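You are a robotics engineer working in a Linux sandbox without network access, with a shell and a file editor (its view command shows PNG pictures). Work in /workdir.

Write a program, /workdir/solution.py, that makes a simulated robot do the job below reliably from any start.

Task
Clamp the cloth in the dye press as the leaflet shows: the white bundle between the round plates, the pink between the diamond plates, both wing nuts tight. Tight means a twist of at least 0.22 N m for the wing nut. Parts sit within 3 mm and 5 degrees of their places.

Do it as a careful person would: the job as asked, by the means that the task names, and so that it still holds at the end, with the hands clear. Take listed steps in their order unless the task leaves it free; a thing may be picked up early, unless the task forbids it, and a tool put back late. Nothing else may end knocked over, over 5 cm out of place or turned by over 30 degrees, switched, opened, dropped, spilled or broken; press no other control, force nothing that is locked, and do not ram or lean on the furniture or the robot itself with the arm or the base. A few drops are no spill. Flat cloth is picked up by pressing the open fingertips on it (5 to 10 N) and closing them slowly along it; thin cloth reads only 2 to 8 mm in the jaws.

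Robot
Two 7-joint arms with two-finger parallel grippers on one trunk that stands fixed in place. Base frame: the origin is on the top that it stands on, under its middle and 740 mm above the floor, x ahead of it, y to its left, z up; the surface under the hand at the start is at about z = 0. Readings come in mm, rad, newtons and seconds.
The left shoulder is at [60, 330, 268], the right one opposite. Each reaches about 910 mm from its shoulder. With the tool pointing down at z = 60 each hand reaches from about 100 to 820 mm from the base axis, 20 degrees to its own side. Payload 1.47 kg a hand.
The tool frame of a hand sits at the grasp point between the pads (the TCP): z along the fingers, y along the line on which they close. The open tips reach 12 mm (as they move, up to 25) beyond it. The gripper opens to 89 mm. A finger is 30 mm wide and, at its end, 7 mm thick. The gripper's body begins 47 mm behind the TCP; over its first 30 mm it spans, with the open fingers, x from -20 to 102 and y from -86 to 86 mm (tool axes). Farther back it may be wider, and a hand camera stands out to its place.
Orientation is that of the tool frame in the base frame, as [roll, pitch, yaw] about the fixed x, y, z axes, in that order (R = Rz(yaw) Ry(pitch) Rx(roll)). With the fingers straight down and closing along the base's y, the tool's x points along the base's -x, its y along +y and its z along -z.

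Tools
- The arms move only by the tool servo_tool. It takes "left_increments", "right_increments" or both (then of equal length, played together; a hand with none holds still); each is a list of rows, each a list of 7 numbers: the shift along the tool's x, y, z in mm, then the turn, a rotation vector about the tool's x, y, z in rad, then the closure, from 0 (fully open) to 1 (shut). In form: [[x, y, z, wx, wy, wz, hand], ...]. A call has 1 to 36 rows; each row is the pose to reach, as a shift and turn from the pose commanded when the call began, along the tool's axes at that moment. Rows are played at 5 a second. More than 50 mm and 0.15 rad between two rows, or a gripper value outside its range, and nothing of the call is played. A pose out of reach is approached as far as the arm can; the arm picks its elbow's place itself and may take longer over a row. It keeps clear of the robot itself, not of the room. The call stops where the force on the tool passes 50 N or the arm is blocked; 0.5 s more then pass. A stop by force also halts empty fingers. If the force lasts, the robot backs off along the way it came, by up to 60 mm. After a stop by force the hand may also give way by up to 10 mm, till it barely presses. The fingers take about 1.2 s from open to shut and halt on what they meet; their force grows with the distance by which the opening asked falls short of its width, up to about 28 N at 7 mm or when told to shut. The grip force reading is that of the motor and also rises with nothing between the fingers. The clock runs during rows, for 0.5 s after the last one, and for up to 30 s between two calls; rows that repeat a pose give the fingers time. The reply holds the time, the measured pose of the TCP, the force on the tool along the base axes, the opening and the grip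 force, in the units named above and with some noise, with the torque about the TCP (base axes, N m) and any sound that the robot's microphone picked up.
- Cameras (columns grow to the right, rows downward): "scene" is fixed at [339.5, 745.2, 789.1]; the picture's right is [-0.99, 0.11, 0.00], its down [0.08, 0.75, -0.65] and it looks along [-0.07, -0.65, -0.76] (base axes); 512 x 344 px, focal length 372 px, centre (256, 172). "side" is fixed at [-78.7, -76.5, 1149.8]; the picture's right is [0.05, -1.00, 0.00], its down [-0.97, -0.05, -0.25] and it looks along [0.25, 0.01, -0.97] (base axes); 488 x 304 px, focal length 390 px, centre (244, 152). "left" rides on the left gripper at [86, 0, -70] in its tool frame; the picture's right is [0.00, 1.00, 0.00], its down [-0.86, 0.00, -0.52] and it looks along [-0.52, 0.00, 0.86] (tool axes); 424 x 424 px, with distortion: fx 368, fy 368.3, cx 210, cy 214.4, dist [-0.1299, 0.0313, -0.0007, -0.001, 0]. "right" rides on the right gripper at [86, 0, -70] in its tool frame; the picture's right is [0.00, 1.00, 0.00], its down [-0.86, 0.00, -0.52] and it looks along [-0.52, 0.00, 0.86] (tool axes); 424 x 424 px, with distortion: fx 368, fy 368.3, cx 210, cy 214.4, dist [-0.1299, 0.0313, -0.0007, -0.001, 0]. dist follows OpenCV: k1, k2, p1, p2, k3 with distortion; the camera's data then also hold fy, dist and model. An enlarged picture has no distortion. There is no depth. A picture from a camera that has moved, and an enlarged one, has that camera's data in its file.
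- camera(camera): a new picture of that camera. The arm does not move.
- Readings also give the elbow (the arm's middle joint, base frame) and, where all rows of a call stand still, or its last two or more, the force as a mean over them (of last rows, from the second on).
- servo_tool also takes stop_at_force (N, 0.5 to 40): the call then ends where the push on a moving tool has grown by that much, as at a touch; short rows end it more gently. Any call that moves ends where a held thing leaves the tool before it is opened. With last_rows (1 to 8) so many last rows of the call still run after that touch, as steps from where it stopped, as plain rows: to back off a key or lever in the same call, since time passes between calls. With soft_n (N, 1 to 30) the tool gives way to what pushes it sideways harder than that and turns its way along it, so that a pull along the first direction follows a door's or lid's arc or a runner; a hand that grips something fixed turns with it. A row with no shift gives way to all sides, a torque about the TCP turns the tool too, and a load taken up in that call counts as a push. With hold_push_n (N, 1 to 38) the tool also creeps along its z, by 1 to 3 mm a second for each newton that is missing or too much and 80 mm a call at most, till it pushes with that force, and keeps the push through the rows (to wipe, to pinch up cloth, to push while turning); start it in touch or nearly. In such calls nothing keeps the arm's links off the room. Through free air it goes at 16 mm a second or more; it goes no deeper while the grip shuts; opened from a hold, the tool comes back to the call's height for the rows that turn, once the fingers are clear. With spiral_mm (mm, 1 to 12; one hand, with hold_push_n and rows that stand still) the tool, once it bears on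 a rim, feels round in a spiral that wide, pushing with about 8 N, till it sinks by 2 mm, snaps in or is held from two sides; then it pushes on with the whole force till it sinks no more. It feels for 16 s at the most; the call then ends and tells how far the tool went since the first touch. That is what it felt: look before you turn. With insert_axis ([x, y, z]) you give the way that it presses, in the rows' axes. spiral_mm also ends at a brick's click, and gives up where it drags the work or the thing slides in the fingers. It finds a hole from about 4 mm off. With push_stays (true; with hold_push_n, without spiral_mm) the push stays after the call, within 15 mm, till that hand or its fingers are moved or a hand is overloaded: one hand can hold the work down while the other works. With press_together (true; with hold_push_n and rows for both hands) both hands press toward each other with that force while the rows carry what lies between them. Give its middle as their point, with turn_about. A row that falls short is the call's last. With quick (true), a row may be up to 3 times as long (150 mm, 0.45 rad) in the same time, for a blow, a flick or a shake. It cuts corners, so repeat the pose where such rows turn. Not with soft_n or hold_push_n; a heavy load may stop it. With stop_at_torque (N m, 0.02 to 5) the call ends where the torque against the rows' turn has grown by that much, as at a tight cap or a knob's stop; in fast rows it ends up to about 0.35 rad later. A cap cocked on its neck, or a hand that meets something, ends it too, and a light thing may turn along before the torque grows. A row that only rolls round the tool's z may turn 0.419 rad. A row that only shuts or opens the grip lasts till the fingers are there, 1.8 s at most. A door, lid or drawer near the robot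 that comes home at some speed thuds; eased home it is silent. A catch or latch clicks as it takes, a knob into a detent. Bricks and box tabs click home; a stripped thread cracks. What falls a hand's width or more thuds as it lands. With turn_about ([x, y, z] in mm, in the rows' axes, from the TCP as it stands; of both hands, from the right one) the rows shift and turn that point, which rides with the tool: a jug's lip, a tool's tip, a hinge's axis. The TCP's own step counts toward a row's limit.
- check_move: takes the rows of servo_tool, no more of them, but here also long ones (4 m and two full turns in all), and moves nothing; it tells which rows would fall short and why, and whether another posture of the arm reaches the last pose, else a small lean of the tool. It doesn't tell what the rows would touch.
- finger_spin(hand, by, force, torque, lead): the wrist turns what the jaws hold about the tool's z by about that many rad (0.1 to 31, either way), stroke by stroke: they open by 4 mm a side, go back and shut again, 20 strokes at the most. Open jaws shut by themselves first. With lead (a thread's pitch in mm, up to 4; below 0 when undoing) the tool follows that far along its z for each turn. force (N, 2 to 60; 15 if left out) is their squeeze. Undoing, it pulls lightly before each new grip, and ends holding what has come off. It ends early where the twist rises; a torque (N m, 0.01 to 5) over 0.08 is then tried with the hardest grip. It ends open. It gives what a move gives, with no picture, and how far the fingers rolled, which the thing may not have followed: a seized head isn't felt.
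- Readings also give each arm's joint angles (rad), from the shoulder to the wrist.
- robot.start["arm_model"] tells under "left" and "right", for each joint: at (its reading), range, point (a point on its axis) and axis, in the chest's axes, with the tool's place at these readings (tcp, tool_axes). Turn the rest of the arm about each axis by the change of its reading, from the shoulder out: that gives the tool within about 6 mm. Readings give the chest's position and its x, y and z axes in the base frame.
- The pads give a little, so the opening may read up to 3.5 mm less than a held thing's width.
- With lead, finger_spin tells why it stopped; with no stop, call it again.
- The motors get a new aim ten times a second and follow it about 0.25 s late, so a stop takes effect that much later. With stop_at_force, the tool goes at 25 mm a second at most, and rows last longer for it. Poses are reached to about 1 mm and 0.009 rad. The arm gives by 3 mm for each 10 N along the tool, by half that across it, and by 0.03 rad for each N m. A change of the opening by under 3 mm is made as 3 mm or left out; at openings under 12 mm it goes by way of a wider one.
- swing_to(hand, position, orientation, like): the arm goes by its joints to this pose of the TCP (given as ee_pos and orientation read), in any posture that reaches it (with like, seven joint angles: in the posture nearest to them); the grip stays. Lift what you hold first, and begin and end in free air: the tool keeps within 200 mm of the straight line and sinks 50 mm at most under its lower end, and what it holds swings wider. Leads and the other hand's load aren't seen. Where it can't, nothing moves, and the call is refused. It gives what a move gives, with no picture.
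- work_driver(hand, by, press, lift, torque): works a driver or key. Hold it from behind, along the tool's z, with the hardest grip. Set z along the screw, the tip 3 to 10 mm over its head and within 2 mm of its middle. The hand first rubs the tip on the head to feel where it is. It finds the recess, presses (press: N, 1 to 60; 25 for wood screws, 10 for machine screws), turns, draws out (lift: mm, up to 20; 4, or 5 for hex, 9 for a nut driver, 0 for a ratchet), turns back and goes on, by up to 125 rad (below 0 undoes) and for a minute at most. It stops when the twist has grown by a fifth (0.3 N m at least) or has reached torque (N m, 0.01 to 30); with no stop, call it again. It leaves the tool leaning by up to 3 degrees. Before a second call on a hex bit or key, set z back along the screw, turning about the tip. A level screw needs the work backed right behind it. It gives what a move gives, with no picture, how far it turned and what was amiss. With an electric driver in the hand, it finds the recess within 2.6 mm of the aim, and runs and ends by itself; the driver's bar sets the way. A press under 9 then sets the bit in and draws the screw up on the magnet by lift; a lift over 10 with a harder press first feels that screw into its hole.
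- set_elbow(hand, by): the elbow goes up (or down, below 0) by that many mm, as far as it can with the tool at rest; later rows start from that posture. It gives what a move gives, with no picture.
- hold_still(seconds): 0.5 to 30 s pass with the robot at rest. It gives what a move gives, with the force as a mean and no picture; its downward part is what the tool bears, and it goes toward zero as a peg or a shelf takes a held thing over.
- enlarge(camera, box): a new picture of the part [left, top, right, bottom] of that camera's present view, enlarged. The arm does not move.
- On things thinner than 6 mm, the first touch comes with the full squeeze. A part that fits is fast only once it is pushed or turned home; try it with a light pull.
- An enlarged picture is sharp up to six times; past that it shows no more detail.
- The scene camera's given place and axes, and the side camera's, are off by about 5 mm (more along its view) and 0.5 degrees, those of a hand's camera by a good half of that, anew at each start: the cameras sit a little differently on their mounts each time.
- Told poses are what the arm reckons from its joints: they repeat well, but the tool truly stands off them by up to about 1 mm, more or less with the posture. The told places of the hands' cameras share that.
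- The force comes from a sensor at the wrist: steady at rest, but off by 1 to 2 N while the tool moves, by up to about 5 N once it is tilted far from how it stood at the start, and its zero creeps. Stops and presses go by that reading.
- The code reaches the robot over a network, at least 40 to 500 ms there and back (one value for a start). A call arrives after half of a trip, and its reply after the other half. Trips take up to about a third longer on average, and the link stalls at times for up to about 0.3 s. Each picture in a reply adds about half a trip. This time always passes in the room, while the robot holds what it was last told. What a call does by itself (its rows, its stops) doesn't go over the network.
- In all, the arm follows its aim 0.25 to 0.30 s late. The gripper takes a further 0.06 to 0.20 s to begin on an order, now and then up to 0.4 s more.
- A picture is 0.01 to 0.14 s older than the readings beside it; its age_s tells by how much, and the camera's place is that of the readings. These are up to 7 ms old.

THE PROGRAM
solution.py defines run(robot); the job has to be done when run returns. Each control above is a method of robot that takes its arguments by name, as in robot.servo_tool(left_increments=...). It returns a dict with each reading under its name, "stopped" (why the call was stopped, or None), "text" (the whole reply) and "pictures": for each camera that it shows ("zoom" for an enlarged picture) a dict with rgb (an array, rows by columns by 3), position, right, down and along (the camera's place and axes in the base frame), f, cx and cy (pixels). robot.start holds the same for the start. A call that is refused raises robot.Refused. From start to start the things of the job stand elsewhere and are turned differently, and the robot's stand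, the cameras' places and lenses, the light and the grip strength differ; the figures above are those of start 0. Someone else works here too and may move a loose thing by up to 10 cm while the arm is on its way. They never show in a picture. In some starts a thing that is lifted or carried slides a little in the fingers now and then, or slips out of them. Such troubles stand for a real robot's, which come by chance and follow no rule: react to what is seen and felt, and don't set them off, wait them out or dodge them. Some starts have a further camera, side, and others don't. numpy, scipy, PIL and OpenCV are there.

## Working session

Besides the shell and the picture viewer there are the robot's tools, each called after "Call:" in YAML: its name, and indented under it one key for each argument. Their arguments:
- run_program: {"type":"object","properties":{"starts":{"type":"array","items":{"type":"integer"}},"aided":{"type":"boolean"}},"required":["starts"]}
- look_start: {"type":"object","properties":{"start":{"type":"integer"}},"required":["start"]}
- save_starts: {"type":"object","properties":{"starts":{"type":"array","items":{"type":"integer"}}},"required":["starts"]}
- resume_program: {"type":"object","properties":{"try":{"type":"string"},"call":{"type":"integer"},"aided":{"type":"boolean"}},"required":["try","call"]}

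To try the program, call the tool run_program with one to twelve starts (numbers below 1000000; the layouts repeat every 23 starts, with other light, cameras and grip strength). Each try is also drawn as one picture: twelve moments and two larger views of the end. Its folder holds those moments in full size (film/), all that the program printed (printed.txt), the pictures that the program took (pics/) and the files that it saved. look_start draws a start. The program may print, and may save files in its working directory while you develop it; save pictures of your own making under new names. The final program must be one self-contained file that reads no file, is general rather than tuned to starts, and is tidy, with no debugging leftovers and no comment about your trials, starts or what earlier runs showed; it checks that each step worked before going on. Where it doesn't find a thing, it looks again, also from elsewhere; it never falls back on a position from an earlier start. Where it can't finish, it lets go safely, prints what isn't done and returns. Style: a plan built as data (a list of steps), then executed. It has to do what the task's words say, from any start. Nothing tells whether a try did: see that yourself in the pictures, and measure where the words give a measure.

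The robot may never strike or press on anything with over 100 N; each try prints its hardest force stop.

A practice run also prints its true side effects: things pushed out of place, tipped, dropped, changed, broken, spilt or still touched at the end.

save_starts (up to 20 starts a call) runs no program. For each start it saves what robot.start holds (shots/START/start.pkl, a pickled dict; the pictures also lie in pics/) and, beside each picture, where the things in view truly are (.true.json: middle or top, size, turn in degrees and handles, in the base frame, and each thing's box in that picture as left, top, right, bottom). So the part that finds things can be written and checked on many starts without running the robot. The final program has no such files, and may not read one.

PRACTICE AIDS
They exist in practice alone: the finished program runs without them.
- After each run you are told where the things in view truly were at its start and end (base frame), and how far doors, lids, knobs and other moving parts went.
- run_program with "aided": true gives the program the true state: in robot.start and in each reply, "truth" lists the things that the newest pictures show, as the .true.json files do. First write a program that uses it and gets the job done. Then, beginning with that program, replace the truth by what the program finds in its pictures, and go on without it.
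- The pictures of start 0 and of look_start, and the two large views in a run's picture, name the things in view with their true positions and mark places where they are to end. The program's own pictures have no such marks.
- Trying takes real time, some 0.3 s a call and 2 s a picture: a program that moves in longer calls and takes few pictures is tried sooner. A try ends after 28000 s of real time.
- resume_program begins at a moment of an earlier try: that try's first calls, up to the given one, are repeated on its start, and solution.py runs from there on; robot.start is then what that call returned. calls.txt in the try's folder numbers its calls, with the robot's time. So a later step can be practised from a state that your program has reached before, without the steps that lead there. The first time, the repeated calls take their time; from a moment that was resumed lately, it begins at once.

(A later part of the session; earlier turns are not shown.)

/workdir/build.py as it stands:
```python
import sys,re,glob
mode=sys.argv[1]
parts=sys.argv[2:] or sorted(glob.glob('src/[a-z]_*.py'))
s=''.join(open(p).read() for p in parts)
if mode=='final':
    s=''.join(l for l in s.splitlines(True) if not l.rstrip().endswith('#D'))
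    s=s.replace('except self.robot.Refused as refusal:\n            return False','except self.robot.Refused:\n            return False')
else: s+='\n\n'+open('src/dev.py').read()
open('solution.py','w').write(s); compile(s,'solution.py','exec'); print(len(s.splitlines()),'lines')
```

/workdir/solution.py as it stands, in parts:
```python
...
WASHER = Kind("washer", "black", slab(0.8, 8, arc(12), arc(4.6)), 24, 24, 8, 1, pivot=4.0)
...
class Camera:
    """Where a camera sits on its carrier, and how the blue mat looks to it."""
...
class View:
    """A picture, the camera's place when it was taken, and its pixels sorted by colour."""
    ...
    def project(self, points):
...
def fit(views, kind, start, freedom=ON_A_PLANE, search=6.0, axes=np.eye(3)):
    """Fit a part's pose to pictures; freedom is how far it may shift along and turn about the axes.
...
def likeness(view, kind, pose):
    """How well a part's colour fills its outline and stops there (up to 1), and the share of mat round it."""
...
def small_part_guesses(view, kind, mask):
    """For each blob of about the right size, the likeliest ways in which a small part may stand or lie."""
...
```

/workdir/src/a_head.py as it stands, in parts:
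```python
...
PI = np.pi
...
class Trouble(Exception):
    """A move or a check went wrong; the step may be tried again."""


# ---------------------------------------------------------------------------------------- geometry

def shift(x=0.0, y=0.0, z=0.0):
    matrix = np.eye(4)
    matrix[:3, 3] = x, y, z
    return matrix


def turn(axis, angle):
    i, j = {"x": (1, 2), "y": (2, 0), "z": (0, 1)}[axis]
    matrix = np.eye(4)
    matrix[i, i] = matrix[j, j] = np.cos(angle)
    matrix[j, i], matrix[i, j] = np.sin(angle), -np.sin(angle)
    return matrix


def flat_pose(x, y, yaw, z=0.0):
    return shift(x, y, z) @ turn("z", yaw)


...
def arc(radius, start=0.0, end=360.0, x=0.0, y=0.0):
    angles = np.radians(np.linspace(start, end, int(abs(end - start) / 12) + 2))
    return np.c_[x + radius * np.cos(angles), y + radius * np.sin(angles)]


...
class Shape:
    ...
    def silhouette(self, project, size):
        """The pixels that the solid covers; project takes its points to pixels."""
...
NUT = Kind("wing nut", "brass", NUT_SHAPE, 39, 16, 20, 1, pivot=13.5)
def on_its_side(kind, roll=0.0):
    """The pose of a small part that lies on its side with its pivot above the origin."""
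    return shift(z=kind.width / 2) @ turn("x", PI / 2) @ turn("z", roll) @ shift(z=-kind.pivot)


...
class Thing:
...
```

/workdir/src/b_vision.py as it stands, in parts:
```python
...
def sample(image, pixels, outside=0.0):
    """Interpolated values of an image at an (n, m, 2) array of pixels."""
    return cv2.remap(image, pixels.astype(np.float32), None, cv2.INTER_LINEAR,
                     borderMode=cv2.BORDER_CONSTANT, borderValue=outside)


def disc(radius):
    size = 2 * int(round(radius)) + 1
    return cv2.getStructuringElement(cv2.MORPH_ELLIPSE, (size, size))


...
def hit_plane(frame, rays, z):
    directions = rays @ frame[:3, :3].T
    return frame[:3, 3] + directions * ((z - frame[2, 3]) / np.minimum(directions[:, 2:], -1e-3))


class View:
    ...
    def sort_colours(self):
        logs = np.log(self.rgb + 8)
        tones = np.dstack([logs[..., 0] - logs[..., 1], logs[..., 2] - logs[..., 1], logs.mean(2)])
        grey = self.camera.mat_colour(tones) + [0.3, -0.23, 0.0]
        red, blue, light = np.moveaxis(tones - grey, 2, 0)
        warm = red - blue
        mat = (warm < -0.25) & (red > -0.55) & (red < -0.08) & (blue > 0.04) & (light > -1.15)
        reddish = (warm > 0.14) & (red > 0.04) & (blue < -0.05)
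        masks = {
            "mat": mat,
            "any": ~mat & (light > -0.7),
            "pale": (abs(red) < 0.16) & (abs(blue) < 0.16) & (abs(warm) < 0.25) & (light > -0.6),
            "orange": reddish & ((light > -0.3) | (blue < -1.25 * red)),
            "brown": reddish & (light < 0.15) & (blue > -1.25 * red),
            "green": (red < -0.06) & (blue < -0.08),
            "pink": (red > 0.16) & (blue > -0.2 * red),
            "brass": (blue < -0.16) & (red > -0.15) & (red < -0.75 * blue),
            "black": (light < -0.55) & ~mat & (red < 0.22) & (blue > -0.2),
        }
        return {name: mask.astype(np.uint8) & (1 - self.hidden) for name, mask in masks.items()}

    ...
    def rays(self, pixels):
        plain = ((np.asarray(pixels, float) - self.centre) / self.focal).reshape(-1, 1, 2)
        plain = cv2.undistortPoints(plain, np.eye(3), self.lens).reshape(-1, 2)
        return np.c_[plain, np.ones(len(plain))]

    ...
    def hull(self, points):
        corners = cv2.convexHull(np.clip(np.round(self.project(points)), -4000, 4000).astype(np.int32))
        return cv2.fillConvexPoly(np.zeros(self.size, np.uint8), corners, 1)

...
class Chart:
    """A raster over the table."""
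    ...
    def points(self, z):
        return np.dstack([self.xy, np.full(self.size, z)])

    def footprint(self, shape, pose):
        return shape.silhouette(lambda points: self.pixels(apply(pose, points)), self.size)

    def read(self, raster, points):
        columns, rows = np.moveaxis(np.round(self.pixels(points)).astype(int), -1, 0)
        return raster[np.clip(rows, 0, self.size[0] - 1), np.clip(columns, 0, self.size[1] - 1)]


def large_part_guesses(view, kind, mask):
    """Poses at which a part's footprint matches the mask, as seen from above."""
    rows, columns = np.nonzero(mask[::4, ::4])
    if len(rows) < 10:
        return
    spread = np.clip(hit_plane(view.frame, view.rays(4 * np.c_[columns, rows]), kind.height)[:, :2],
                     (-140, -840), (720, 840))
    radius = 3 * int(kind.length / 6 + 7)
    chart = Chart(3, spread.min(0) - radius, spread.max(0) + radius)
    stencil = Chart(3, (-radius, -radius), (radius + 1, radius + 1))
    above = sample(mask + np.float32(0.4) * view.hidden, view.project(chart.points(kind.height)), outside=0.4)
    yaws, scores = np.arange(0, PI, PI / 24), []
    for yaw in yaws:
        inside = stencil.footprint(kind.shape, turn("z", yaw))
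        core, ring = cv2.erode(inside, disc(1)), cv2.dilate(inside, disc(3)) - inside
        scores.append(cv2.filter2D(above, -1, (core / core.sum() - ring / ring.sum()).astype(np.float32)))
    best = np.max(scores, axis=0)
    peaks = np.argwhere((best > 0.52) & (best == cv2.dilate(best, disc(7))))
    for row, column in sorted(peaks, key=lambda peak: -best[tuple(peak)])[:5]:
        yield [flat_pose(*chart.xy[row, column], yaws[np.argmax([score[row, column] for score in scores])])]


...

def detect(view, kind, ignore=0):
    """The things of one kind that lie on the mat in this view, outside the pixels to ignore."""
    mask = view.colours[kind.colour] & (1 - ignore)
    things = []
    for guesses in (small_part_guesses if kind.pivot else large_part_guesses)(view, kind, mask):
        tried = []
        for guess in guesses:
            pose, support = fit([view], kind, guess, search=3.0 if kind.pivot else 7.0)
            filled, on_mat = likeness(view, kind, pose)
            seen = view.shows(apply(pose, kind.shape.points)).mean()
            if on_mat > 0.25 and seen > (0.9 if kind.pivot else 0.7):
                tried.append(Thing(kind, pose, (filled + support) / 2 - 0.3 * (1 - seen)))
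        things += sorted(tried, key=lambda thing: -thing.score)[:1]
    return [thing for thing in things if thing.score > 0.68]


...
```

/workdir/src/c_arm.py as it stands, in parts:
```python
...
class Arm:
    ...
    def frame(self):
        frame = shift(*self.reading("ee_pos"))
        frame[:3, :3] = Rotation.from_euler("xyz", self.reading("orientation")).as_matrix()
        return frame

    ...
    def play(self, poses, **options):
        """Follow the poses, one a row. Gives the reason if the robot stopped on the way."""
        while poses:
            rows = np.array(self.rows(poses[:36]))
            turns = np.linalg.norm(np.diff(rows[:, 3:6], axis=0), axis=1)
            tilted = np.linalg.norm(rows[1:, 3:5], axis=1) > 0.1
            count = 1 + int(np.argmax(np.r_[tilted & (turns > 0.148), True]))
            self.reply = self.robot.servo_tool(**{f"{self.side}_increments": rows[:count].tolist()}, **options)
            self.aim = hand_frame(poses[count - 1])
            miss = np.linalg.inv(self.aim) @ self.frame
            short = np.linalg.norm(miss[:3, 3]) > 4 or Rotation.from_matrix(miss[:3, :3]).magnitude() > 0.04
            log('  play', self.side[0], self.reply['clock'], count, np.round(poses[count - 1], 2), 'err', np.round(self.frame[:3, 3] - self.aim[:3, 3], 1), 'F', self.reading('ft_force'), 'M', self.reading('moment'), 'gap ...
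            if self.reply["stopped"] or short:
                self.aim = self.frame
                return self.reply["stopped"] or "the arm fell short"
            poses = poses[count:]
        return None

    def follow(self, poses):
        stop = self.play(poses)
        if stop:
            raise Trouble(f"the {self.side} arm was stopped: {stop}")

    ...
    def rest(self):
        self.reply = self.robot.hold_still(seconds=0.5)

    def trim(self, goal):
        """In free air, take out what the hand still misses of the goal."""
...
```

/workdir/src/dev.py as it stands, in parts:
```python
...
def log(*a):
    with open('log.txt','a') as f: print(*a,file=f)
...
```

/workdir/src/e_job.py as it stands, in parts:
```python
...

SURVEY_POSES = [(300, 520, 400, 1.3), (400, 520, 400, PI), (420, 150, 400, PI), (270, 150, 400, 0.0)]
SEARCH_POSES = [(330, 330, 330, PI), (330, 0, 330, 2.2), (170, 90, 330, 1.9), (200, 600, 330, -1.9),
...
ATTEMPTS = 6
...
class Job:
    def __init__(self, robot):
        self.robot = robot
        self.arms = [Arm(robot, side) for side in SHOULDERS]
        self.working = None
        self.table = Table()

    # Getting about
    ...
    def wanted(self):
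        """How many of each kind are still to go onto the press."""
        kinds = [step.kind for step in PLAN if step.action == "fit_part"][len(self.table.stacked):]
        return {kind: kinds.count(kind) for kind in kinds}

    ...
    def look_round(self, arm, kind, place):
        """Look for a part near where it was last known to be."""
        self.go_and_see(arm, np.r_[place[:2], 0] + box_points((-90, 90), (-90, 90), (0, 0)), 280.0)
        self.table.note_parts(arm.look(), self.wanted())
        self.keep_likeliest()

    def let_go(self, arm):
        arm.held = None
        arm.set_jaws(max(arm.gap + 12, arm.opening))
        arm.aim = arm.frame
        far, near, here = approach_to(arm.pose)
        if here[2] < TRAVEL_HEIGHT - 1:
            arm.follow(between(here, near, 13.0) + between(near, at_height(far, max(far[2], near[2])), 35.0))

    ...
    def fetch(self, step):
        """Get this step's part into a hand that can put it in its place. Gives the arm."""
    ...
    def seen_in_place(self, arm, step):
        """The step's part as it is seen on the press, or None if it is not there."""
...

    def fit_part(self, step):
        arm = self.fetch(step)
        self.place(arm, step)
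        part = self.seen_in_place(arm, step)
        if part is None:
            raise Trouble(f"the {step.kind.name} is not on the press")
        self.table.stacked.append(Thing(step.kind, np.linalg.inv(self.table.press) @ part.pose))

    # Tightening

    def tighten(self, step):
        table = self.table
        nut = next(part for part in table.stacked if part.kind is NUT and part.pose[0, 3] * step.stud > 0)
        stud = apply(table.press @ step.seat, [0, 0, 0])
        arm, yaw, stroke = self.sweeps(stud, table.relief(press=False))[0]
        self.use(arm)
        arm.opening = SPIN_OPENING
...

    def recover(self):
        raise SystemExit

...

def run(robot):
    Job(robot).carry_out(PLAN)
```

View /workdir/runs/009_start12/film.png

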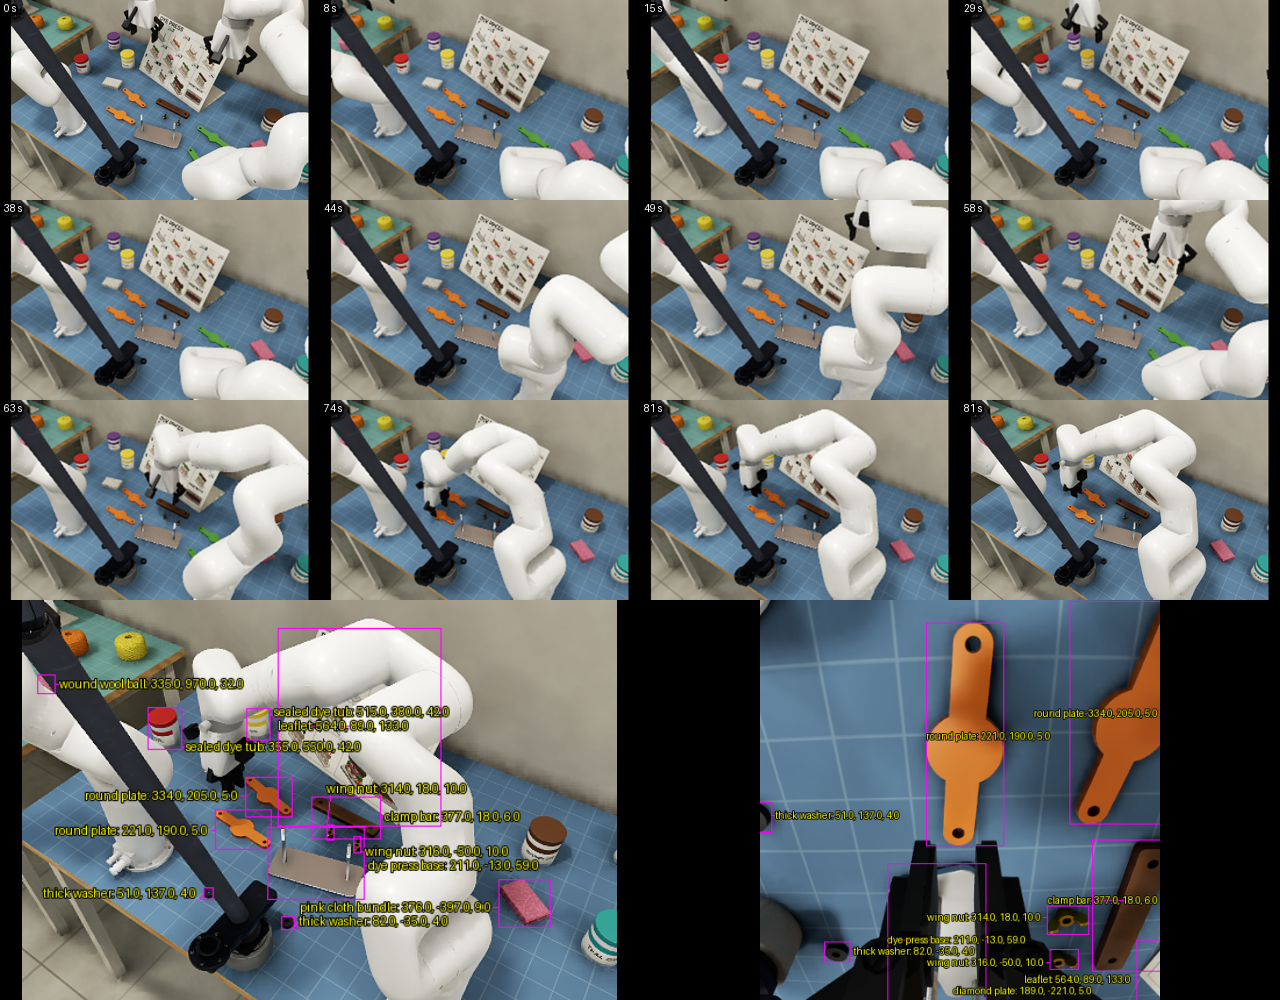

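```bash
cd /workdir && cat mont.py && ls runs/009_start12/pics | grep png && python3 mont.py my/s1.png 4 380 $(ls runs/009_start12/pics/*.png | grep -v 000_ | head -11) runs/009_start12/relief.png
```

```text
import sys,cv2,numpy as np
def mont(files,out,cols=4,size=None,label=True):
    ims=[]
    for f in files:
        im=cv2.imread(f) if isinstance(f,str) else f
        if size: im=cv2.resize(im,size,interpolation=cv2.INTER_AREA if size[0]<im.shape[1] else cv2.INTER_CUBIC)
        im=im.copy()
        if label and isinstance(f,str): cv2.putText(im,f.split('/')[-1][:-4],(3,14),0,.5,(0,255,255),1)
        ims.append(im)
    h=max(i.shape[0] for i in ims); w=max(i.shape[1] for i in ims)
    g=np.zeros((h*(-(-len(ims)//cols)),w*cols,3),np.uint8)
    for k,i in enumerate(ims): g[k//cols*h:k//cols*h+i.shape[0],k%cols*w:k%cols*w+i.shape[1]]=i
    cv2.imwrite(out,g)
if __name__=='__main__':
    s=int(sys.argv[3]); mont(sys.argv[4:],sys.argv[1],int(sys.argv[2]),(s,s) if s else None)
def scatter(sets,xr,yr,n=600,step=.25):
    im=np.full((n,n,3),255,np.uint8); X=lambda x:int((x-xr[0])/(xr[1]-xr[0])*n); Y=lambda y:int(n-(y-yr[0])/(yr[1]-yr[0])*n)
    for t in np.arange(-4,4,step):
        cv2.line(im,(X(t),0),(X(t),n),(220,)*3); cv2.line(im,(0,Y(t)),(n,Y(t)),(220,)*3)
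        cv2.putText(im,'%g'%t,(X(t),n-3),0,.33,0); cv2.putText(im,'%g'%t,(0,Y(t)),0,.33,0)
    for x,y,c in sets:
        for a,b in zip(x,y): cv2.circle(im,(X(a),Y(b)),1,c,-1)
    return im
000_left.png
000_right.png
000_scene.png
000_side.png
007_left.png
012_left.png
017_left.png
022_left.png
029_right.png
034_right.png
039_right.png
044_right.png
049_zoom.png
055_right.png
058_right.png
```

View /workdir/my/s1.png

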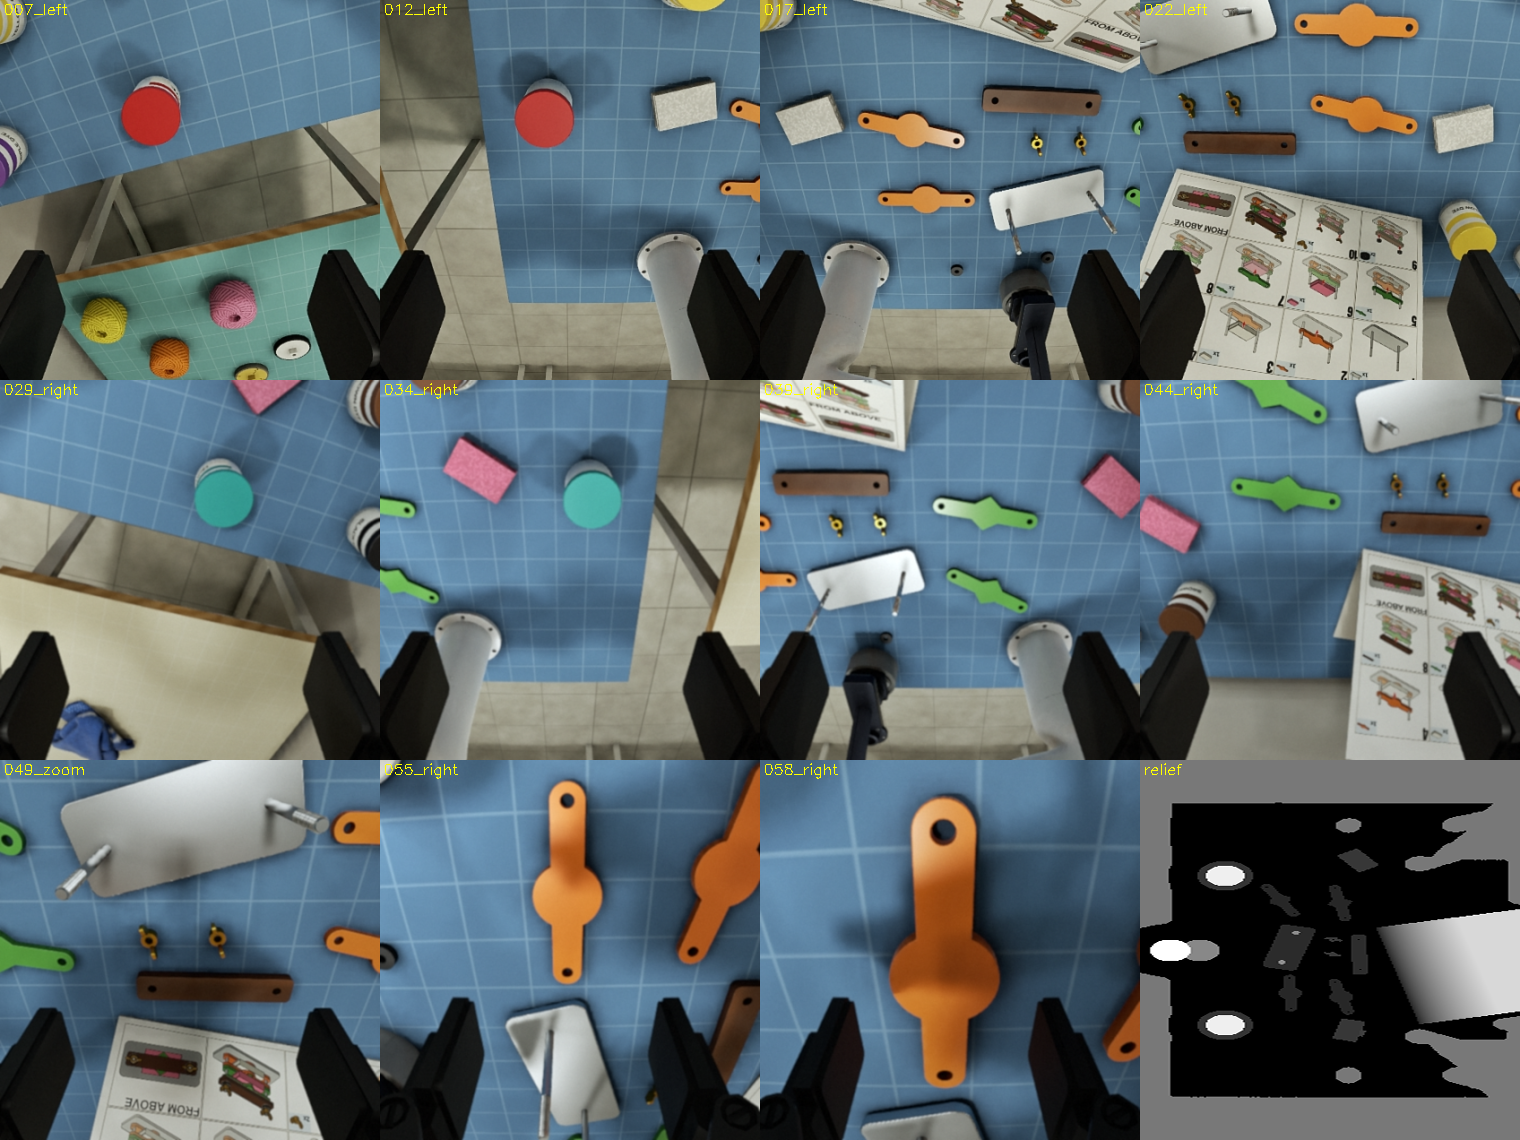

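```bash
cd /workdir && cat > off.py <<'EOF'
import sys,os,pickle,cv2,numpy as np,glob
os.makedirs('/workdir/tmp',exist_ok=True); os.chdir('/workdir/tmp'); sys.path.insert(0,'/workdir')
import solution as S
from solution import *
S.log=lambda *a:print(*a)
def rundir(run): return glob.glob('/workdir/runs/%03d_*'%run)[0]
def raw(run,n): 
    d=pickle.load(open('%s/v%03d.pkl'%(rundir(run),n),'rb'))
    d['pic']['rgb']=cv2.imdecode(np.frombuffer(d['pic']['rgb'],np.uint8),1); return d
def load(run,n,cam=None):
    d=raw(run,n)
    if cam is None:
        cam=Camera(d['told']); cam.mount=d['mount']; cam.mat_colours=d['mat']
    v=View(d['pic'],cam,d['frame'],d['gap']); v.n=n; v.d=d
    return v
COL=dict(mat=(120,60,0),pale=(255,255,255),orange=(0,140,255),brown=(20,50,110),green=(0,200,0),pink=(200,100,255),brass=(0,230,230),black=(90,90,90))
def masks(v):
    im=np.zeros(v.size+(3,),np.uint8)
    for k,c in COL.items(): im[v.colours[k]>0]=c
    return np.hstack([v.d['pic']['rgb'][...,::-1],im])
EOF
cat > tmp/a.py <<'EOF'
import sys; sys.path.insert(0,'/workdir')
from off import *
v=load(9,3)
cv2.imwrite('/workdir/my/s2.png',cv2.resize(masks(v)[200:380],None,fx=1.8,fy=1.8,interpolation=cv2.INTER_NEAREST))
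for gs in small_part_guesses(v,WASHER,v.colours['black']):
    for g in gs:
        p,s=fit([v],WASHER,g,search=3.0); print(np.round(g[:3,3]),np.round(p[:3,3]),s,likeness(v,WASHER,p))
u,w=np.round(v.project([51,137,8])).astype(int); print(np.round(v.rgb[w,u-10:u+11]).tolist()); print(v.camera.mat_colours)
EOF
python3 tmp/a.py
```

```text
[393.  29.   0.] [387.  27.   0.] 0.22077922077922077 (0.053435114503816786, 0.2633587786259542)
[392.  31.  12.] [389.  11.  12.] 0.4107142857142857 (0.26170252176444125, 0.3891402714932127)
[382. 355.   0.] [390. 356.   0.] 0.2605633802816901 (0.10724312184166199, 0.6115384615384616)
[381. 350.  12.] [383. 342.  12.] 0.8018018018018018 (0.44143356643356646, 0.46296296296296297)
[ 54. 136.   0.] [ 53. 137.   0.] 0.7627118644067796 (0.45255474452554745, 1.0)
[ 61. 141.  12.] [ 64. 141.  12.] 0.47413793103448276 (0.4672131147540984, 0.9132653061224489)
[[82.0, 114.0, 136.0], [82.0, 113.0, 134.0], [87.0, 114.0, 131.0], [84.0, 104.0, 114.0], [71.0, 82.0, 86.0], [70.0, 74.0, 73.0], [73.0, 74.0, 71.0], [66.0, 66.0, 62.0], [41.0, 41.0, 38.0], [19.0, 19.0, 17.0], [11.0, 12.0, 11.0], [16.0, 16.0, 15.0], [34.0, 34.0, 31.0], [59.0, 59.0, 55.0], [73.0, 75.0, 70.0], [74.0, 78.0, 75.0], [71.0, 79.0, 80.0], [70.0, 85.0, 93.0], [73.0, 94.0, 110.0], [74.0, 100.0, 120.0], [74.0, 103.0, 125.0]]
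[array([-0.3006916 ,  0.16674566,  4.733001  ], dtype=float32), array([-0.30300093,  0.16070318,  4.8175683 ], dtype=float32), array([-0.30171204,  0.16321516,  4.7756047 ], dtype=float32), array([-0.3007202 ,  0.16363859,  4.7754693 ], dtype=float32), array([-0.3007202 ,  0.16363859,  4.7754693 ], dtype=float32)]
```

View /workdir/my/s2.png

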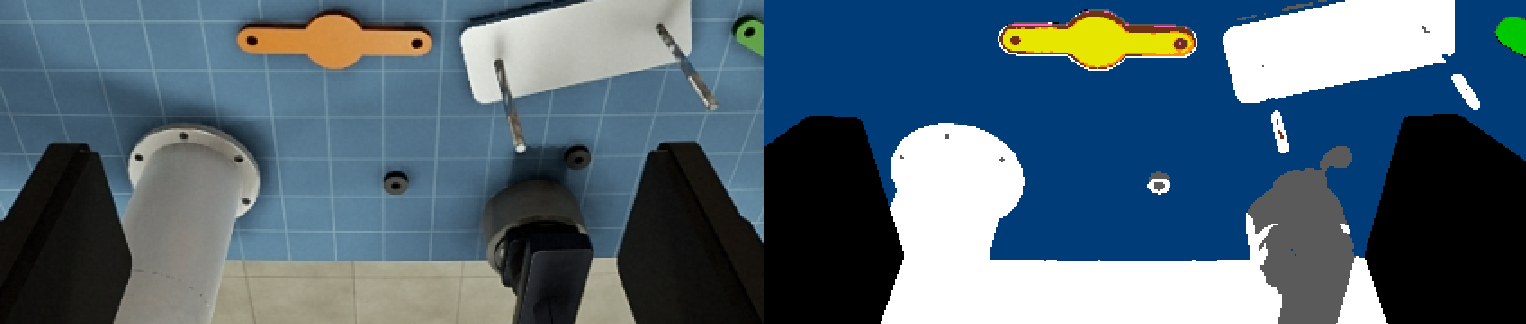

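```bash
cd /workdir && cat > ed.py <<'EOF'
def sub(f,old,new,n=1):
    p='/workdir/src/'+f; s=open(p).read()
    assert s.count(old)>=1,('missing',old[:60]); assert n==0 or s.count(old)==n,('count',s.count(old),old[:60])
    open(p,'w').write(s.replace(old,new))
def block(f,start,end,new):
    p='/workdir/src/'+f; s=open(p).read()
    assert s.count(start)==1,('start',s.count(start),start); i=s.index(start); j=s.index(end,i+len(start)) if end else len(s)
    open(p,'w').write(s[:i]+new+s[j:])
EOF
cat t0.py; python3 - <<'EOF'
from ed import *
block('b_vision.py','def large_part_guesses','def detect(','''def footprint_matches(view, mask, height, kernels, least):
    """Places where the mask, seen from above, best matches one of the kernels, each with that kernel's index."""
    rows, columns = np.nonzero(mask[::3, ::3])
    if len(rows) < 4:
        return []
    spread = np.clip(hit_plane(view.frame, view.rays(3 * np.c_[columns, rows]), height)[:, :2], (-140, -840), (720, 840))
    margin = 1.5 * len(kernels[0])
    chart = Chart(3, spread.min(0) - margin, spread.max(0) + margin)
    above = sample(mask + np.float32(0.4) * view.hidden, view.project(chart.points(height)), outside=0.4)
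    scores = np.array([cv2.filter2D(above, -1, kernel.astype(np.float32)) for kernel in kernels])
    best = scores.max(axis=0)
    peaks = sorted(np.argwhere((best > least) & (best == cv2.dilate(best, disc(7)))), key=lambda p: -best[tuple(p)])
    return [(np.r_[chart.xy[row, column], height], scores[:, row, column].argmax()) for row, column in peaks[:6]]


def large_part_guesses(view, kind, mask):
    radius = 3 * int(kind.length / 6 + 7)
    stencil = Chart(3, (-radius, -radius), (radius + 1, radius + 1))
    yaws, kernels = np.arange(0, PI, PI / 24), []
    for yaw in yaws:
        inside = stencil.footprint(kind.shape, turn("z", yaw))
        core, ring = cv2.erode(inside, disc(1)), cv2.dilate(inside, disc(3)) - inside
        kernels.append(core / core.sum() - ring / ring.sum())
    for place, index in footprint_matches(view, mask, kind.height, kernels, 0.52):
        yield [flat_pose(*place[:2], yaws[index])]


def small_part_guesses(view, kind, mask):
    """For each spot of about the right size, the likeliest ways in which a small part may stand or lie."""
    yaws = np.arange(0, 2 * PI, PI / 9)
    if kind is NUT:
        families = [(np.eye(4), yaws[:9])] + [(on_its_side(kind, roll), yaws) for roll in (0.0, -0.32, 0.32)]
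    else:
        families = [(np.eye(4), yaws[:1]), (on_its_side(kind), yaws[:9])]
    away = np.linalg.norm(Chart(3, (-30, -30), (31, 31)).xy, axis=2)
    core, ring = away < 11, (away > kind.length / 2 + 4) & (away < kind.length / 2 + 11)

    def centroid(pixels):
        rows, columns = np.nonzero(pixels)
        return hit_plane(view.frame, view.rays([columns.mean(), rows.mean()]), 8.0)[0] if len(rows) else place

    for place, _ in footprint_matches(view, mask, 8.0, [core / core.sum() - ring / ring.sum()], 0.3):
        spot = mask & view.hull(place + np.pad(arc(kind.length / 2 + 6), ((0, 0), (0, 1))))
        middle = centroid(spot)

        def centred(pose):
            pose = shift(*middle[:2]) @ pose
            return shift(*(middle - centroid(view.silhouette(kind.shape, pose)))) @ pose

        def overlap(pose):
            drawn = view.silhouette(kind.shape, pose)
            return np.count_nonzero(drawn & spot) / np.count_nonzero(drawn | spot)

        if spot.sum() > 20:
            yield [max((centred(turn("z", yaw) @ rest) for yaw in turns), key=overlap) for rest, turns in families]


''')
sub('b_vision.py','''"black": (light < -0.55) & ~mat & (red < 0.22) & (blue > -0.2),''','''"black": (light < -0.15) & ~mat & (abs(red) < 0.22) & (blue > -0.2),''')
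sub('c_arm.py','''            if self.reply["stopped"] or short:
                self.aim = self.frame
                return self.reply["stopped"] or "the arm fell short"
''','''            stop = self.reply["stopped"] or (short and "the arm fell short")
            if stop:
                self.aim = self.frame
            self.check_hold()
            if stop:
                return stop
''')
sub('c_arm.py','''    def follow(self, poses):''','''    def check_hold(self):
        if self.held and (self.gap < min(self.opening + 1.5, 60) or "left the tool" in (self.reply["stopped"] or "")):
            kind, self.held = self.held.kind, None
            raise Slip(f"the {kind.name} slipped out of the fingers")

    def follow(self, poses):''')
sub('c_arm.py','''        self.reply = self.robot.hold_still(seconds=0.5)
''','''        self.reply = self.robot.hold_still(seconds=0.5)
        self.check_hold()
''')
sub('a_head.py','''the step may be tried again."""
''','''the step may be tried again."""


class Slip(Trouble):
    """A part has left the fingers."""
''')
sub('e_job.py','''SURVEY_POSES = [(300, 520, 400, 1.3), (400, 520, 400, PI), (420, 150, 400, PI), (270, 150, 400, 0.0)]''',
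'''SURVEY_POSES = [(330, 440, 400, 0.8), (400, 520, 400, PI), (420, 150, 400, PI), (240, 110, 200, PI), (270, 150, 400, 0.0)]''')
block('e_job.py','    def fit_part(','    # Tightening','''    def fit_part(self, step):
        part = None
        if self.lost_at is not None:
            self.look_round(self.working, step.kind, self.lost_at)
            self.lost_at = None
            if sum(thing.kind is step.kind for thing in self.table.loose) < self.wanted()[step.kind]:
                part = self.seen_in_place(self.working, step)
        if part is None:
            arm = self.fetch(step)
            self.place(arm, step)
            part = self.seen_in_place(arm, step)
        if part is None:
            raise Slip(f"the {step.kind.name} is not on the press")
        self.table.stacked.append(Thing(step.kind, np.linalg.inv(self.table.press) @ part.pose))

''')
block('e_job.py','    def recover(','def run(','''    def recover(self, trouble):
        arm = self.working
        if isinstance(trouble, Slip):
            self.lost_at = arm.frame[:3, 3]
        if arm.held:
            raise SystemExit
        self.let_go(arm)

    def carry_out(self, plan):
        for index, step in enumerate(plan):
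            for _ in range(ATTEMPTS):
                try:
                    log('STEP', step.title, max(a.reply['clock'] for a in self.arms), round(time.process_time()), time.strftime('%X'))  #D
                    getattr(self, step.action)(step)
                    break
                except Trouble as trouble:
                    log('TROUBLE', trouble)  #D
                    print(f"{step.title}: {trouble}")
                    if not isinstance(trouble, Slip):  #D
                        return  #D
                    self.recover(trouble)
            else:
                return


''')
sub('e_job.py','''        self.working = None
''','''        self.working = None
        self.lost_at = None
''')
EOF
python3 build.py dev; cat > tmp/a.py <<'EOF'
import sys; sys.path.insert(0,'/workdir')
from off import *
import time
for n in range(1,9):
    v=load(9,n); t=time.time()
    print(n,[(k.name,np.round(t.middle).tolist(),bool(t.upright),round(float(t.score),2)) for k in (WASHER,NUT) for t in detect(v,k)],round(time.time()-t,2))
EOF
python3 tmp/a.py
```

```text
import sys; sys.path.insert(0,'/workdir')
from solution import *
import json
for s in (0,3,5):
    st=pickle.load(open(f'../shots/{s}/start.pkl','rb'))
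    for cam,pic in st['pictures'].items():
        v=View(pic,Camera(camera_frame(pic))); t=time.time()
        print(s,cam,[(k.name[:7],*np.round(th.middle[:2]).astype(int).tolist(),int(np.degrees(heading(th.pose))),int(th.upright),round(float(th.score),2)) for k in (BASE,ROUND,DIAMOND,WHITE,PINK,BAR,WASHER,NUT) for th in detect(v,k)],round(time.time()-t,1))
1560 lines
1 [] 1.06
2 [] 1.07
3 [('washer', [81.0, -34.0, 4.0], True, 0.92), ('washer', [50.0, 137.0, 4.0], True, 0.9), ('wing nut', [313.0, 18.0, 10.0], True, 0.9), ('wing nut', [315.0, -50.0, 10.0], True, 0.88)] 1.11
4 [('wing nut', [316.0, -49.0, 10.0], True, 0.93), ('wing nut', [314.0, 18.0, 10.0], True, 0.89)] 1.1
5 [] 1.1
6 [] 1.05
7 [('washer', [82.0, -35.0, 4.0], True, 0.87), ('wing nut', [314.0, 17.0, 10.0], True, 0.91), ('wing nut', [313.0, -50.0, 10.0], True, 0.79)] 1.04
8 [('wing nut', [315.0, 17.0, 10.0], True, 0.85), ('wing nut', [315.0, 17.0, 10.0], True, 0.85), ('wing nut', [316.0, -50.0, 10.0], True, 0.74)] 1.08
```

Call:
run_program:
  starts: [12,14,20]

```text
start 12: the program ran to its end; ended at 117 s after 81 calls; force stops 0; side effects: dye press round0 is still touched; picture: runs/010_start12/film.png
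truly, at the start (base frame, mm): dye press base middle [211.0, -13.0, 59.0], turned -75.0 degrees; round plate middle [214.0, 189.0, 5.0], turned -91.0 degrees; white cloth bundle middle [353.0, 354.0, 9.0], turned 104.0 degrees; round plate middle [334.0, 205.0, 5.0], turned -104.0 degrees; diamond plate middle [189.0, -221.0, 5.0], turned -119.0 degrees; pink cloth bundle middle [376.0, -397.0, 9.0], turned -125.0 degrees; diamond plate middle [330.0, -209.0, 5.0], turned -100.0 degrees; clamp bar middle [377.0, 18.0, 6.0], turned -92.0 degrees; thick washer middle [51.0, 137.0, 4.0], turned 173.0 degrees; thick washer middle [82.0, -35.0, 4.0], turned 44.0 degrees; wing nut middle [314.0, 18.0, 10.0], turned 19.0 degrees; wing nut middle [316.0, -50.0, 10.0], turned 20.0 degrees; leaflet middle [564.0, 89.0, 133.0], turned -104.0 degrees; sealed dye tub middle [515.0, 380.0, 42.0], turned -101.0 degrees; sealed dye tub middle [515.0, -380.0, 42.0], turned -74.0 degrees
truly, at the end (base frame, mm): dye press base middle [211.0, -13.0, 59.0], turned -75.0 degrees; round plate middle [187.0, -37.0, 180.0], turned -136.0 degrees; white cloth bundle middle [353.0, 354.0, 9.0], turned 104.0 degrees; round plate middle [334.0, 205.0, 5.0], turned -104.0 degrees; diamond plate middle [189.0, -221.0, 5.0], turned -119.0 degrees; pink cloth bundle middle [376.0, -397.0, 9.0], turned -125.0 degrees; diamond plate middle [330.0, -209.0, 5.0], turned -100.0 degrees; clamp bar middle [377.0, 18.0, 6.0], turned -92.0 degrees; thick washer middle [51.0, 137.0, 4.0], turned 173.0 degrees; thick washer middle [82.0, -35.0, 4.0], turned 44.0 degrees; wing nut middle [314.0, 18.0, 10.0], turned 19.0 degrees; wing nut middle [316.0, -50.0, 10.0], turned 20.0 degrees; sealed dye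 tub middle [355.0, 550.0, 42.0], turned -110.0 degrees; leaflet middle [564.0, 89.0, 133.0], turned -104.0 degrees; wound wool ball middle [335.0, 970.0, 32.0], turned 60.0 degrees
first round plate: the studs of the press are not to be seen

start 14: the program ran to its end; ended at 161 s after 101 calls; force stops 0; side effects: dye press round0 is still touched; picture: runs/010_start14/film.png
truly, at the start (base frame, mm): dye press base middle [223.0, 7.0, 59.0], turned -89.0 degrees; round plate middle [195.0, 230.0, 5.0], turned -107.0 degrees; white cloth bundle middle [296.0, 387.0, 9.0], turned -79.0 degrees; round plate middle [344.0, 223.0, 5.0], turned -72.0 degrees; diamond plate middle [111.0, -134.0, 5.0], turned -68.0 degrees; pink cloth bundle middle [194.0, -418.0, 9.0], turned 112.0 degrees; diamond plate middle [369.0, -207.0, 5.0], turned -87.0 degrees; clamp bar middle [396.0, 30.0, 6.0], turned -88.0 degrees; thick washer middle [51.0, 113.0, 4.0], turned 50.0 degrees; thick washer middle [117.0, -4.0, 4.0], turned -70.0 degrees; wing nut middle [302.0, -23.0, 10.0], turned -3.0 degrees; wing nut middle [332.0, -96.0, 10.0], turned -1.0 degrees; sealed dye tub middle [515.0, 380.0, 42.0], turned -101.0 degrees; leaflet middle [603.0, -14.0, 133.0], turned -91.0 degrees; sealed dye tub middle [515.0, -380.0, 42.0], turned -74.0 degrees; sealed dye tub middle [355.0, 550.0, 42.0], turned -110.0 degrees
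truly, at the end (base frame, mm): dye press base middle [223.0, 7.0, 59.0], turned -89.0 degrees; round plate middle [177.0, -17.0, 180.0], turned -152.0 degrees; white cloth bundle middle [296.0, 387.0, 9.0], turned -79.0 degrees; round plate middle [428.0, 236.0, 5.0], turned -75.0 degrees; diamond plate middle [111.0, -134.0, 5.0], turned -68.0 degrees; pink cloth bundle middle [194.0, -418.0, 9.0], turned 112.0 degrees; diamond plate middle [369.0, -207.0, 5.0], turned -87.0 degrees; clamp bar middle [396.0, 30.0, 6.0], turned -88.0 degrees; thick washer middle [51.0, 113.0, 4.0], turned 50.0 degrees; thick washer middle [117.0, -4.0, 4.0], turned -70.0 degrees; wing nut middle [302.0, -23.0, 10.0], turned -3.0 degrees; wing nut middle [332.0, -96.0, 10.0], turned -1.0 degrees; sealed dye tub middle [355.0, 550.0, 42.0], turned -110.0 degrees; leaflet middle [603.0, -14.0, 133.0], turned -91.0 degrees; wound wool ball middle [335.0, 970.0, 32.0], turned 60.0 degrees
first round plate: the studs of the press are not to be seen

start 20: the program ran to its end; ended at 119 s after 76 calls; force stops 0; side effects: dye press round1 is still touched; picture: runs/010_start20/film.png
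truly, at the start (base frame, mm): dye press base middle [189.0, 87.0, 59.0], turned -99.0 degrees; round plate middle [204.0, 304.0, 5.0], turned -80.0 degrees; white cloth bundle middle [304.0, 476.0, 9.0], turned 80.0 degrees; round plate middle [337.0, 296.0, 5.0], turned -98.0 degrees; diamond plate middle [89.0, -117.0, 5.0], turned -99.0 degrees; pink cloth bundle middle [344.0, -207.0, 9.0], turned -120.0 degrees; diamond plate middle [245.0, -127.0, 5.0], turned -85.0 degrees; clamp bar middle [374.0, 85.0, 6.0], turned -84.0 degrees; thick washer middle [388.0, -51.0, 4.0], turned -27.0 degrees; thick washer middle [446.0, 153.0, 4.0], turned -99.0 degrees; wing nut middle [298.0, 168.0, 10.0], turned -30.0 degrees; wing nut middle [315.0, -39.0, 10.0], turned 0.0 degrees; leaflet middle [587.0, 122.0, 133.0], turned -94.0 degrees; sealed dye tub middle [515.0, -280.0, 42.0], turned -74.0 degrees; sealed dye tub middle [515.0, 480.0, 42.0], turned -101.0 degrees
truly, at the end (base frame, mm): dye press base middle [189.0, 87.0, 59.0], turned -99.0 degrees; round plate middle [204.0, 304.0, 5.0], turned -80.0 degrees; white cloth bundle middle [304.0, 476.0, 9.0], turned 80.0 degrees; round plate middle [174.0, 76.0, 220.0], turned -143.0 degrees; diamond plate middle [89.0, -117.0, 5.0], turned -99.0 degrees; pink cloth bundle middle [344.0, -207.0, 9.0], turned -120.0 degrees; diamond plate middle [245.0, -127.0, 5.0], turned -85.0 degrees; clamp bar middle [374.0, 85.0, 6.0], turned -84.0 degrees; thick washer middle [388.0, -51.0, 4.0], turned -27.0 degrees; thick washer middle [446.0, 153.0, 4.0], turned -99.0 degrees; wing nut middle [298.0, 168.0, 10.0], turned -30.0 degrees; wing nut middle [315.0, -39.0, 10.0], turned 0.0 degrees; sealed dye tub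 middle [355.0, -450.0, 42.0], turned -83.0 degrees; leaflet middle [587.0, 122.0, 133.0], turned -94.0 degrees
first round plate: no place to look from
```

```bash
cd /workdir && for s in 12 14 20; do echo == $s; sed -n '/STEP find/,$p' runs/010_start$s/log.txt | grep -v '^  play\|^check\|^seen' | cut -c1-170; done; python3 mont.py my/s1.png 3 520 $(ls runs/010_start12/d*.jpg | sed -n '5,7p') $(ls runs/010_start14/d*held*.jpg | head -1) $(ls runs/010_start20/d*.jpg | sed -n '4,5p')
```

```text
== 12
STEP find the press and room to work round it 76.0 15 11:23:35
VIEW 11 right 81.6
stud [228.55 -78.97 118.  ] [1.3  0.05 0.  ] 0.61
stud [194.65  51.93 118.  ] [0.9 1.2 0. ] 0.66
PRESS right 211.6 -13.52 104.52 135.21
STEP first round plate 81.6 15 11:23:40
PICK right round plate [214. 189.   4.] Grip(yaw=np.float64(4.688850642767337), tilt=0.0, ahead=-4.0, endwise=False)
calib 6 [ 1.41  1.26 -1.33  1.21  0.28  1.6  21.    1.64  0.3 ] 0.19618542802817274
VIEW 12 right 86.8
calib 7 [ 1.38  1.27 -1.27  1.21  0.29  1.63 21.    1.64  0.3 ] 0.17512039806115354
VIEW 13 right 90.7
recognise round plate [214.   188.27   0.  ] [0.03 0.09 0.  ] 88.7 0.72 0.73
gripped 52.1 27.3 [-0.1 -0.1  0.1]
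VIEW 14 right 101.7
stud [228.5  -79.78 118.  ] [ 0.1 -1.4  0. ] 0.64
stud [194.65  51.89 118.  ] [-0.15  0.55  0.  ] 0.88
calib 8 [ 1.31  1.39 -1.24  1.35  0.38  1.67 20.93  1.63  0.34] 0.19364433339319476
VIEW 15 right 104.6
VIEW 16 right 108.6
stud [228.08 -79.56 118.  ] [-0.15 -0.5   0.  ] 0.68
stud [194.44  52.04 118.  ] [-0.5  1.3  0. ] 0.79
calib 9 [ 1.3   1.35 -1.2   1.29  0.36  1.69 20.95  1.61  0.34] 0.2074281579266497
VIEW 17 right 112.4
VIEW 18 right 116.4
stud [228.01 -79.6  118.  ] [ 0.2  -0.85  0.  ] 0.7
stud [194.36  52.17 118.  ] [-0.05  1.15  0.  ] 0.79
TROUBLE the studs of the press are not to be seen
== 14
STEP find the press and room to work round it 86.5 15 11:23:45
VIEW 11 right 93.2
stud [224.12 -61.1  118.  ] [ 0.05 -0.5   0.  ] 0.62
stud [223.57  74.6  118.  ] [0.5 1.2 0. ] 0.65
calib 6 [ 3.37  3.53 -2.28  2.16  1.95 -1.35 19.94  0.65  1.81] 0.19972314423091575
VIEW 12 right 97.4
VIEW 13 right 101.5
stud [223.9  -60.95 118.  ] [-0.55 -0.4   0.  ] 0.68
stud [222.82  74.44 118.  ] [-0.3  1.   0. ] 0.66
PRESS right 223.36 6.75 90.46 135.4
STEP first round plate 101.5 16 11:23:58
PICK right round plate [343. 223.   4.] Grip(yaw=np.float64(5.01117746883247), tilt=0.0, ahead=-4.0, endwise=False)
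calib 7 [ 3.53  3.67 -2.07  2.27  1.74 -1.2  19.88  0.64  1.89] 0.18805189885688378
VIEW 14 right 107.4
calib 8 [ 3.18  3.63 -2.26  2.25  2.15 -1.26 19.92  0.65  1.84] 0.1994094297135689
VIEW 15 right 111.9
recognise round plate [345.52 221.73   0.  ] [0. 0. 0.] 107.5 0.0 0.0
calib 9 [ 3.16  3.63 -2.25  2.23  2.2  -1.25 19.93  0.69  1.81] 0.1991175766497122
VIEW 16 right 116.6
PICK right round plate [196. 230.   4.] Grip(yaw=np.float64(4.407276004399092), tilt=0.0, ahead=-4.0, endwise=False)
calib 10 [ 3.22  3.56 -2.21  2.18  2.14 -1.29 19.95  0.72  1.77] 0.19739549152433256
VIEW 17 right 122.5
VIEW 18 right 127.2
recognise round plate [196.16 230.24   0.  ] [-0.28  0.19  0.  ] 72.4 0.87 0.96
gripped 52.0 23.9 [ 0.4 -0.6 -0.4]
VIEW 19 right 141.0
stud [224.35 -61.8  118.  ] [ 0.45 -1.55  0.  ] 0.75
stud [223.48  74.19 118.  ] [0.65 0.45 0.  ] 0.74
VIEW 20 right 145.8
VIEW 21 right 150.7
stud [224.02 -61.83 118.  ] [-0.6 -1.2  0. ] 0.71
stud [222.93  74.42 118.  ] [-0.8   1.05  0.  ] 0.74
VIEW 22 right 155.4
VIEW 23 right 160.3
stud [224.37 -61.71 118.  ] [-0.15 -1.    0.  ] 0.7
stud [223.12  74.38 118.  ] [-0.45  1.1   0.  ] 0.76
TROUBLE the studs of the press are not to be seen
== 20
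STEP find the press and room to work round it 74.7 14 11:23:36
VIEW 11 right 80.4
stud [177.08  20.58 118.  ] [-0.05 -0.8   0.  ] 0.56
stud [198.99 153.09 118.  ] [-0.25 -0.45  0.  ] 0.59
PRESS right 188.04 86.83 80.61 134.31
STEP first round plate 80.4 14 11:23:41
PICK left round plate [337. 297.   4.] Grip(yaw=np.float64(4.570520693560928), tilt=0.0, ahead=-4.0, endwise=False)
calib 6 [-1.97  1.08  1.87  2.47 -0.04  1.15 21.38  0.92  0.36] 0.25468830933681375
VIEW 12 left 92.9
calib 7 [-1.92  1.    1.96  2.41 -0.12  1.13 21.38  0.91  0.37] 0.22613989132997858
VIEW 13 left 97.0
recognise round plate [337.03 296.75   0.  ] [0.1  0.49 0.  ] 81.6 0.88 0.96
gripped 52.1 27.3 [ 0.2 -0.4  0.2]
VIEW 14 left 110.0
stud [177.16  20.53 118.  ] [ 0.05 -0.2   0.  ] 0.7
stud [199.36 154.69 118.  ] [0.4  1.75 0.  ] 0.81
calib 8 [-1.88  1.01  1.97  2.45 -0.19  1.02 21.27  0.98  0.24] 0.23011324180600923
VIEW 15 left 114.1
VIEW 16 left 118.5
stud [177.45  20.49 118.  ] [-0.4  -0.85  0.  ] 0.7
stud [199.51 154.59 118.  ] [0.05 1.   0.  ] 0.8
TROUBLE no place to look fromls: cannot access 'runs/010_start14/d*held*.jpg': No such file or directory
```

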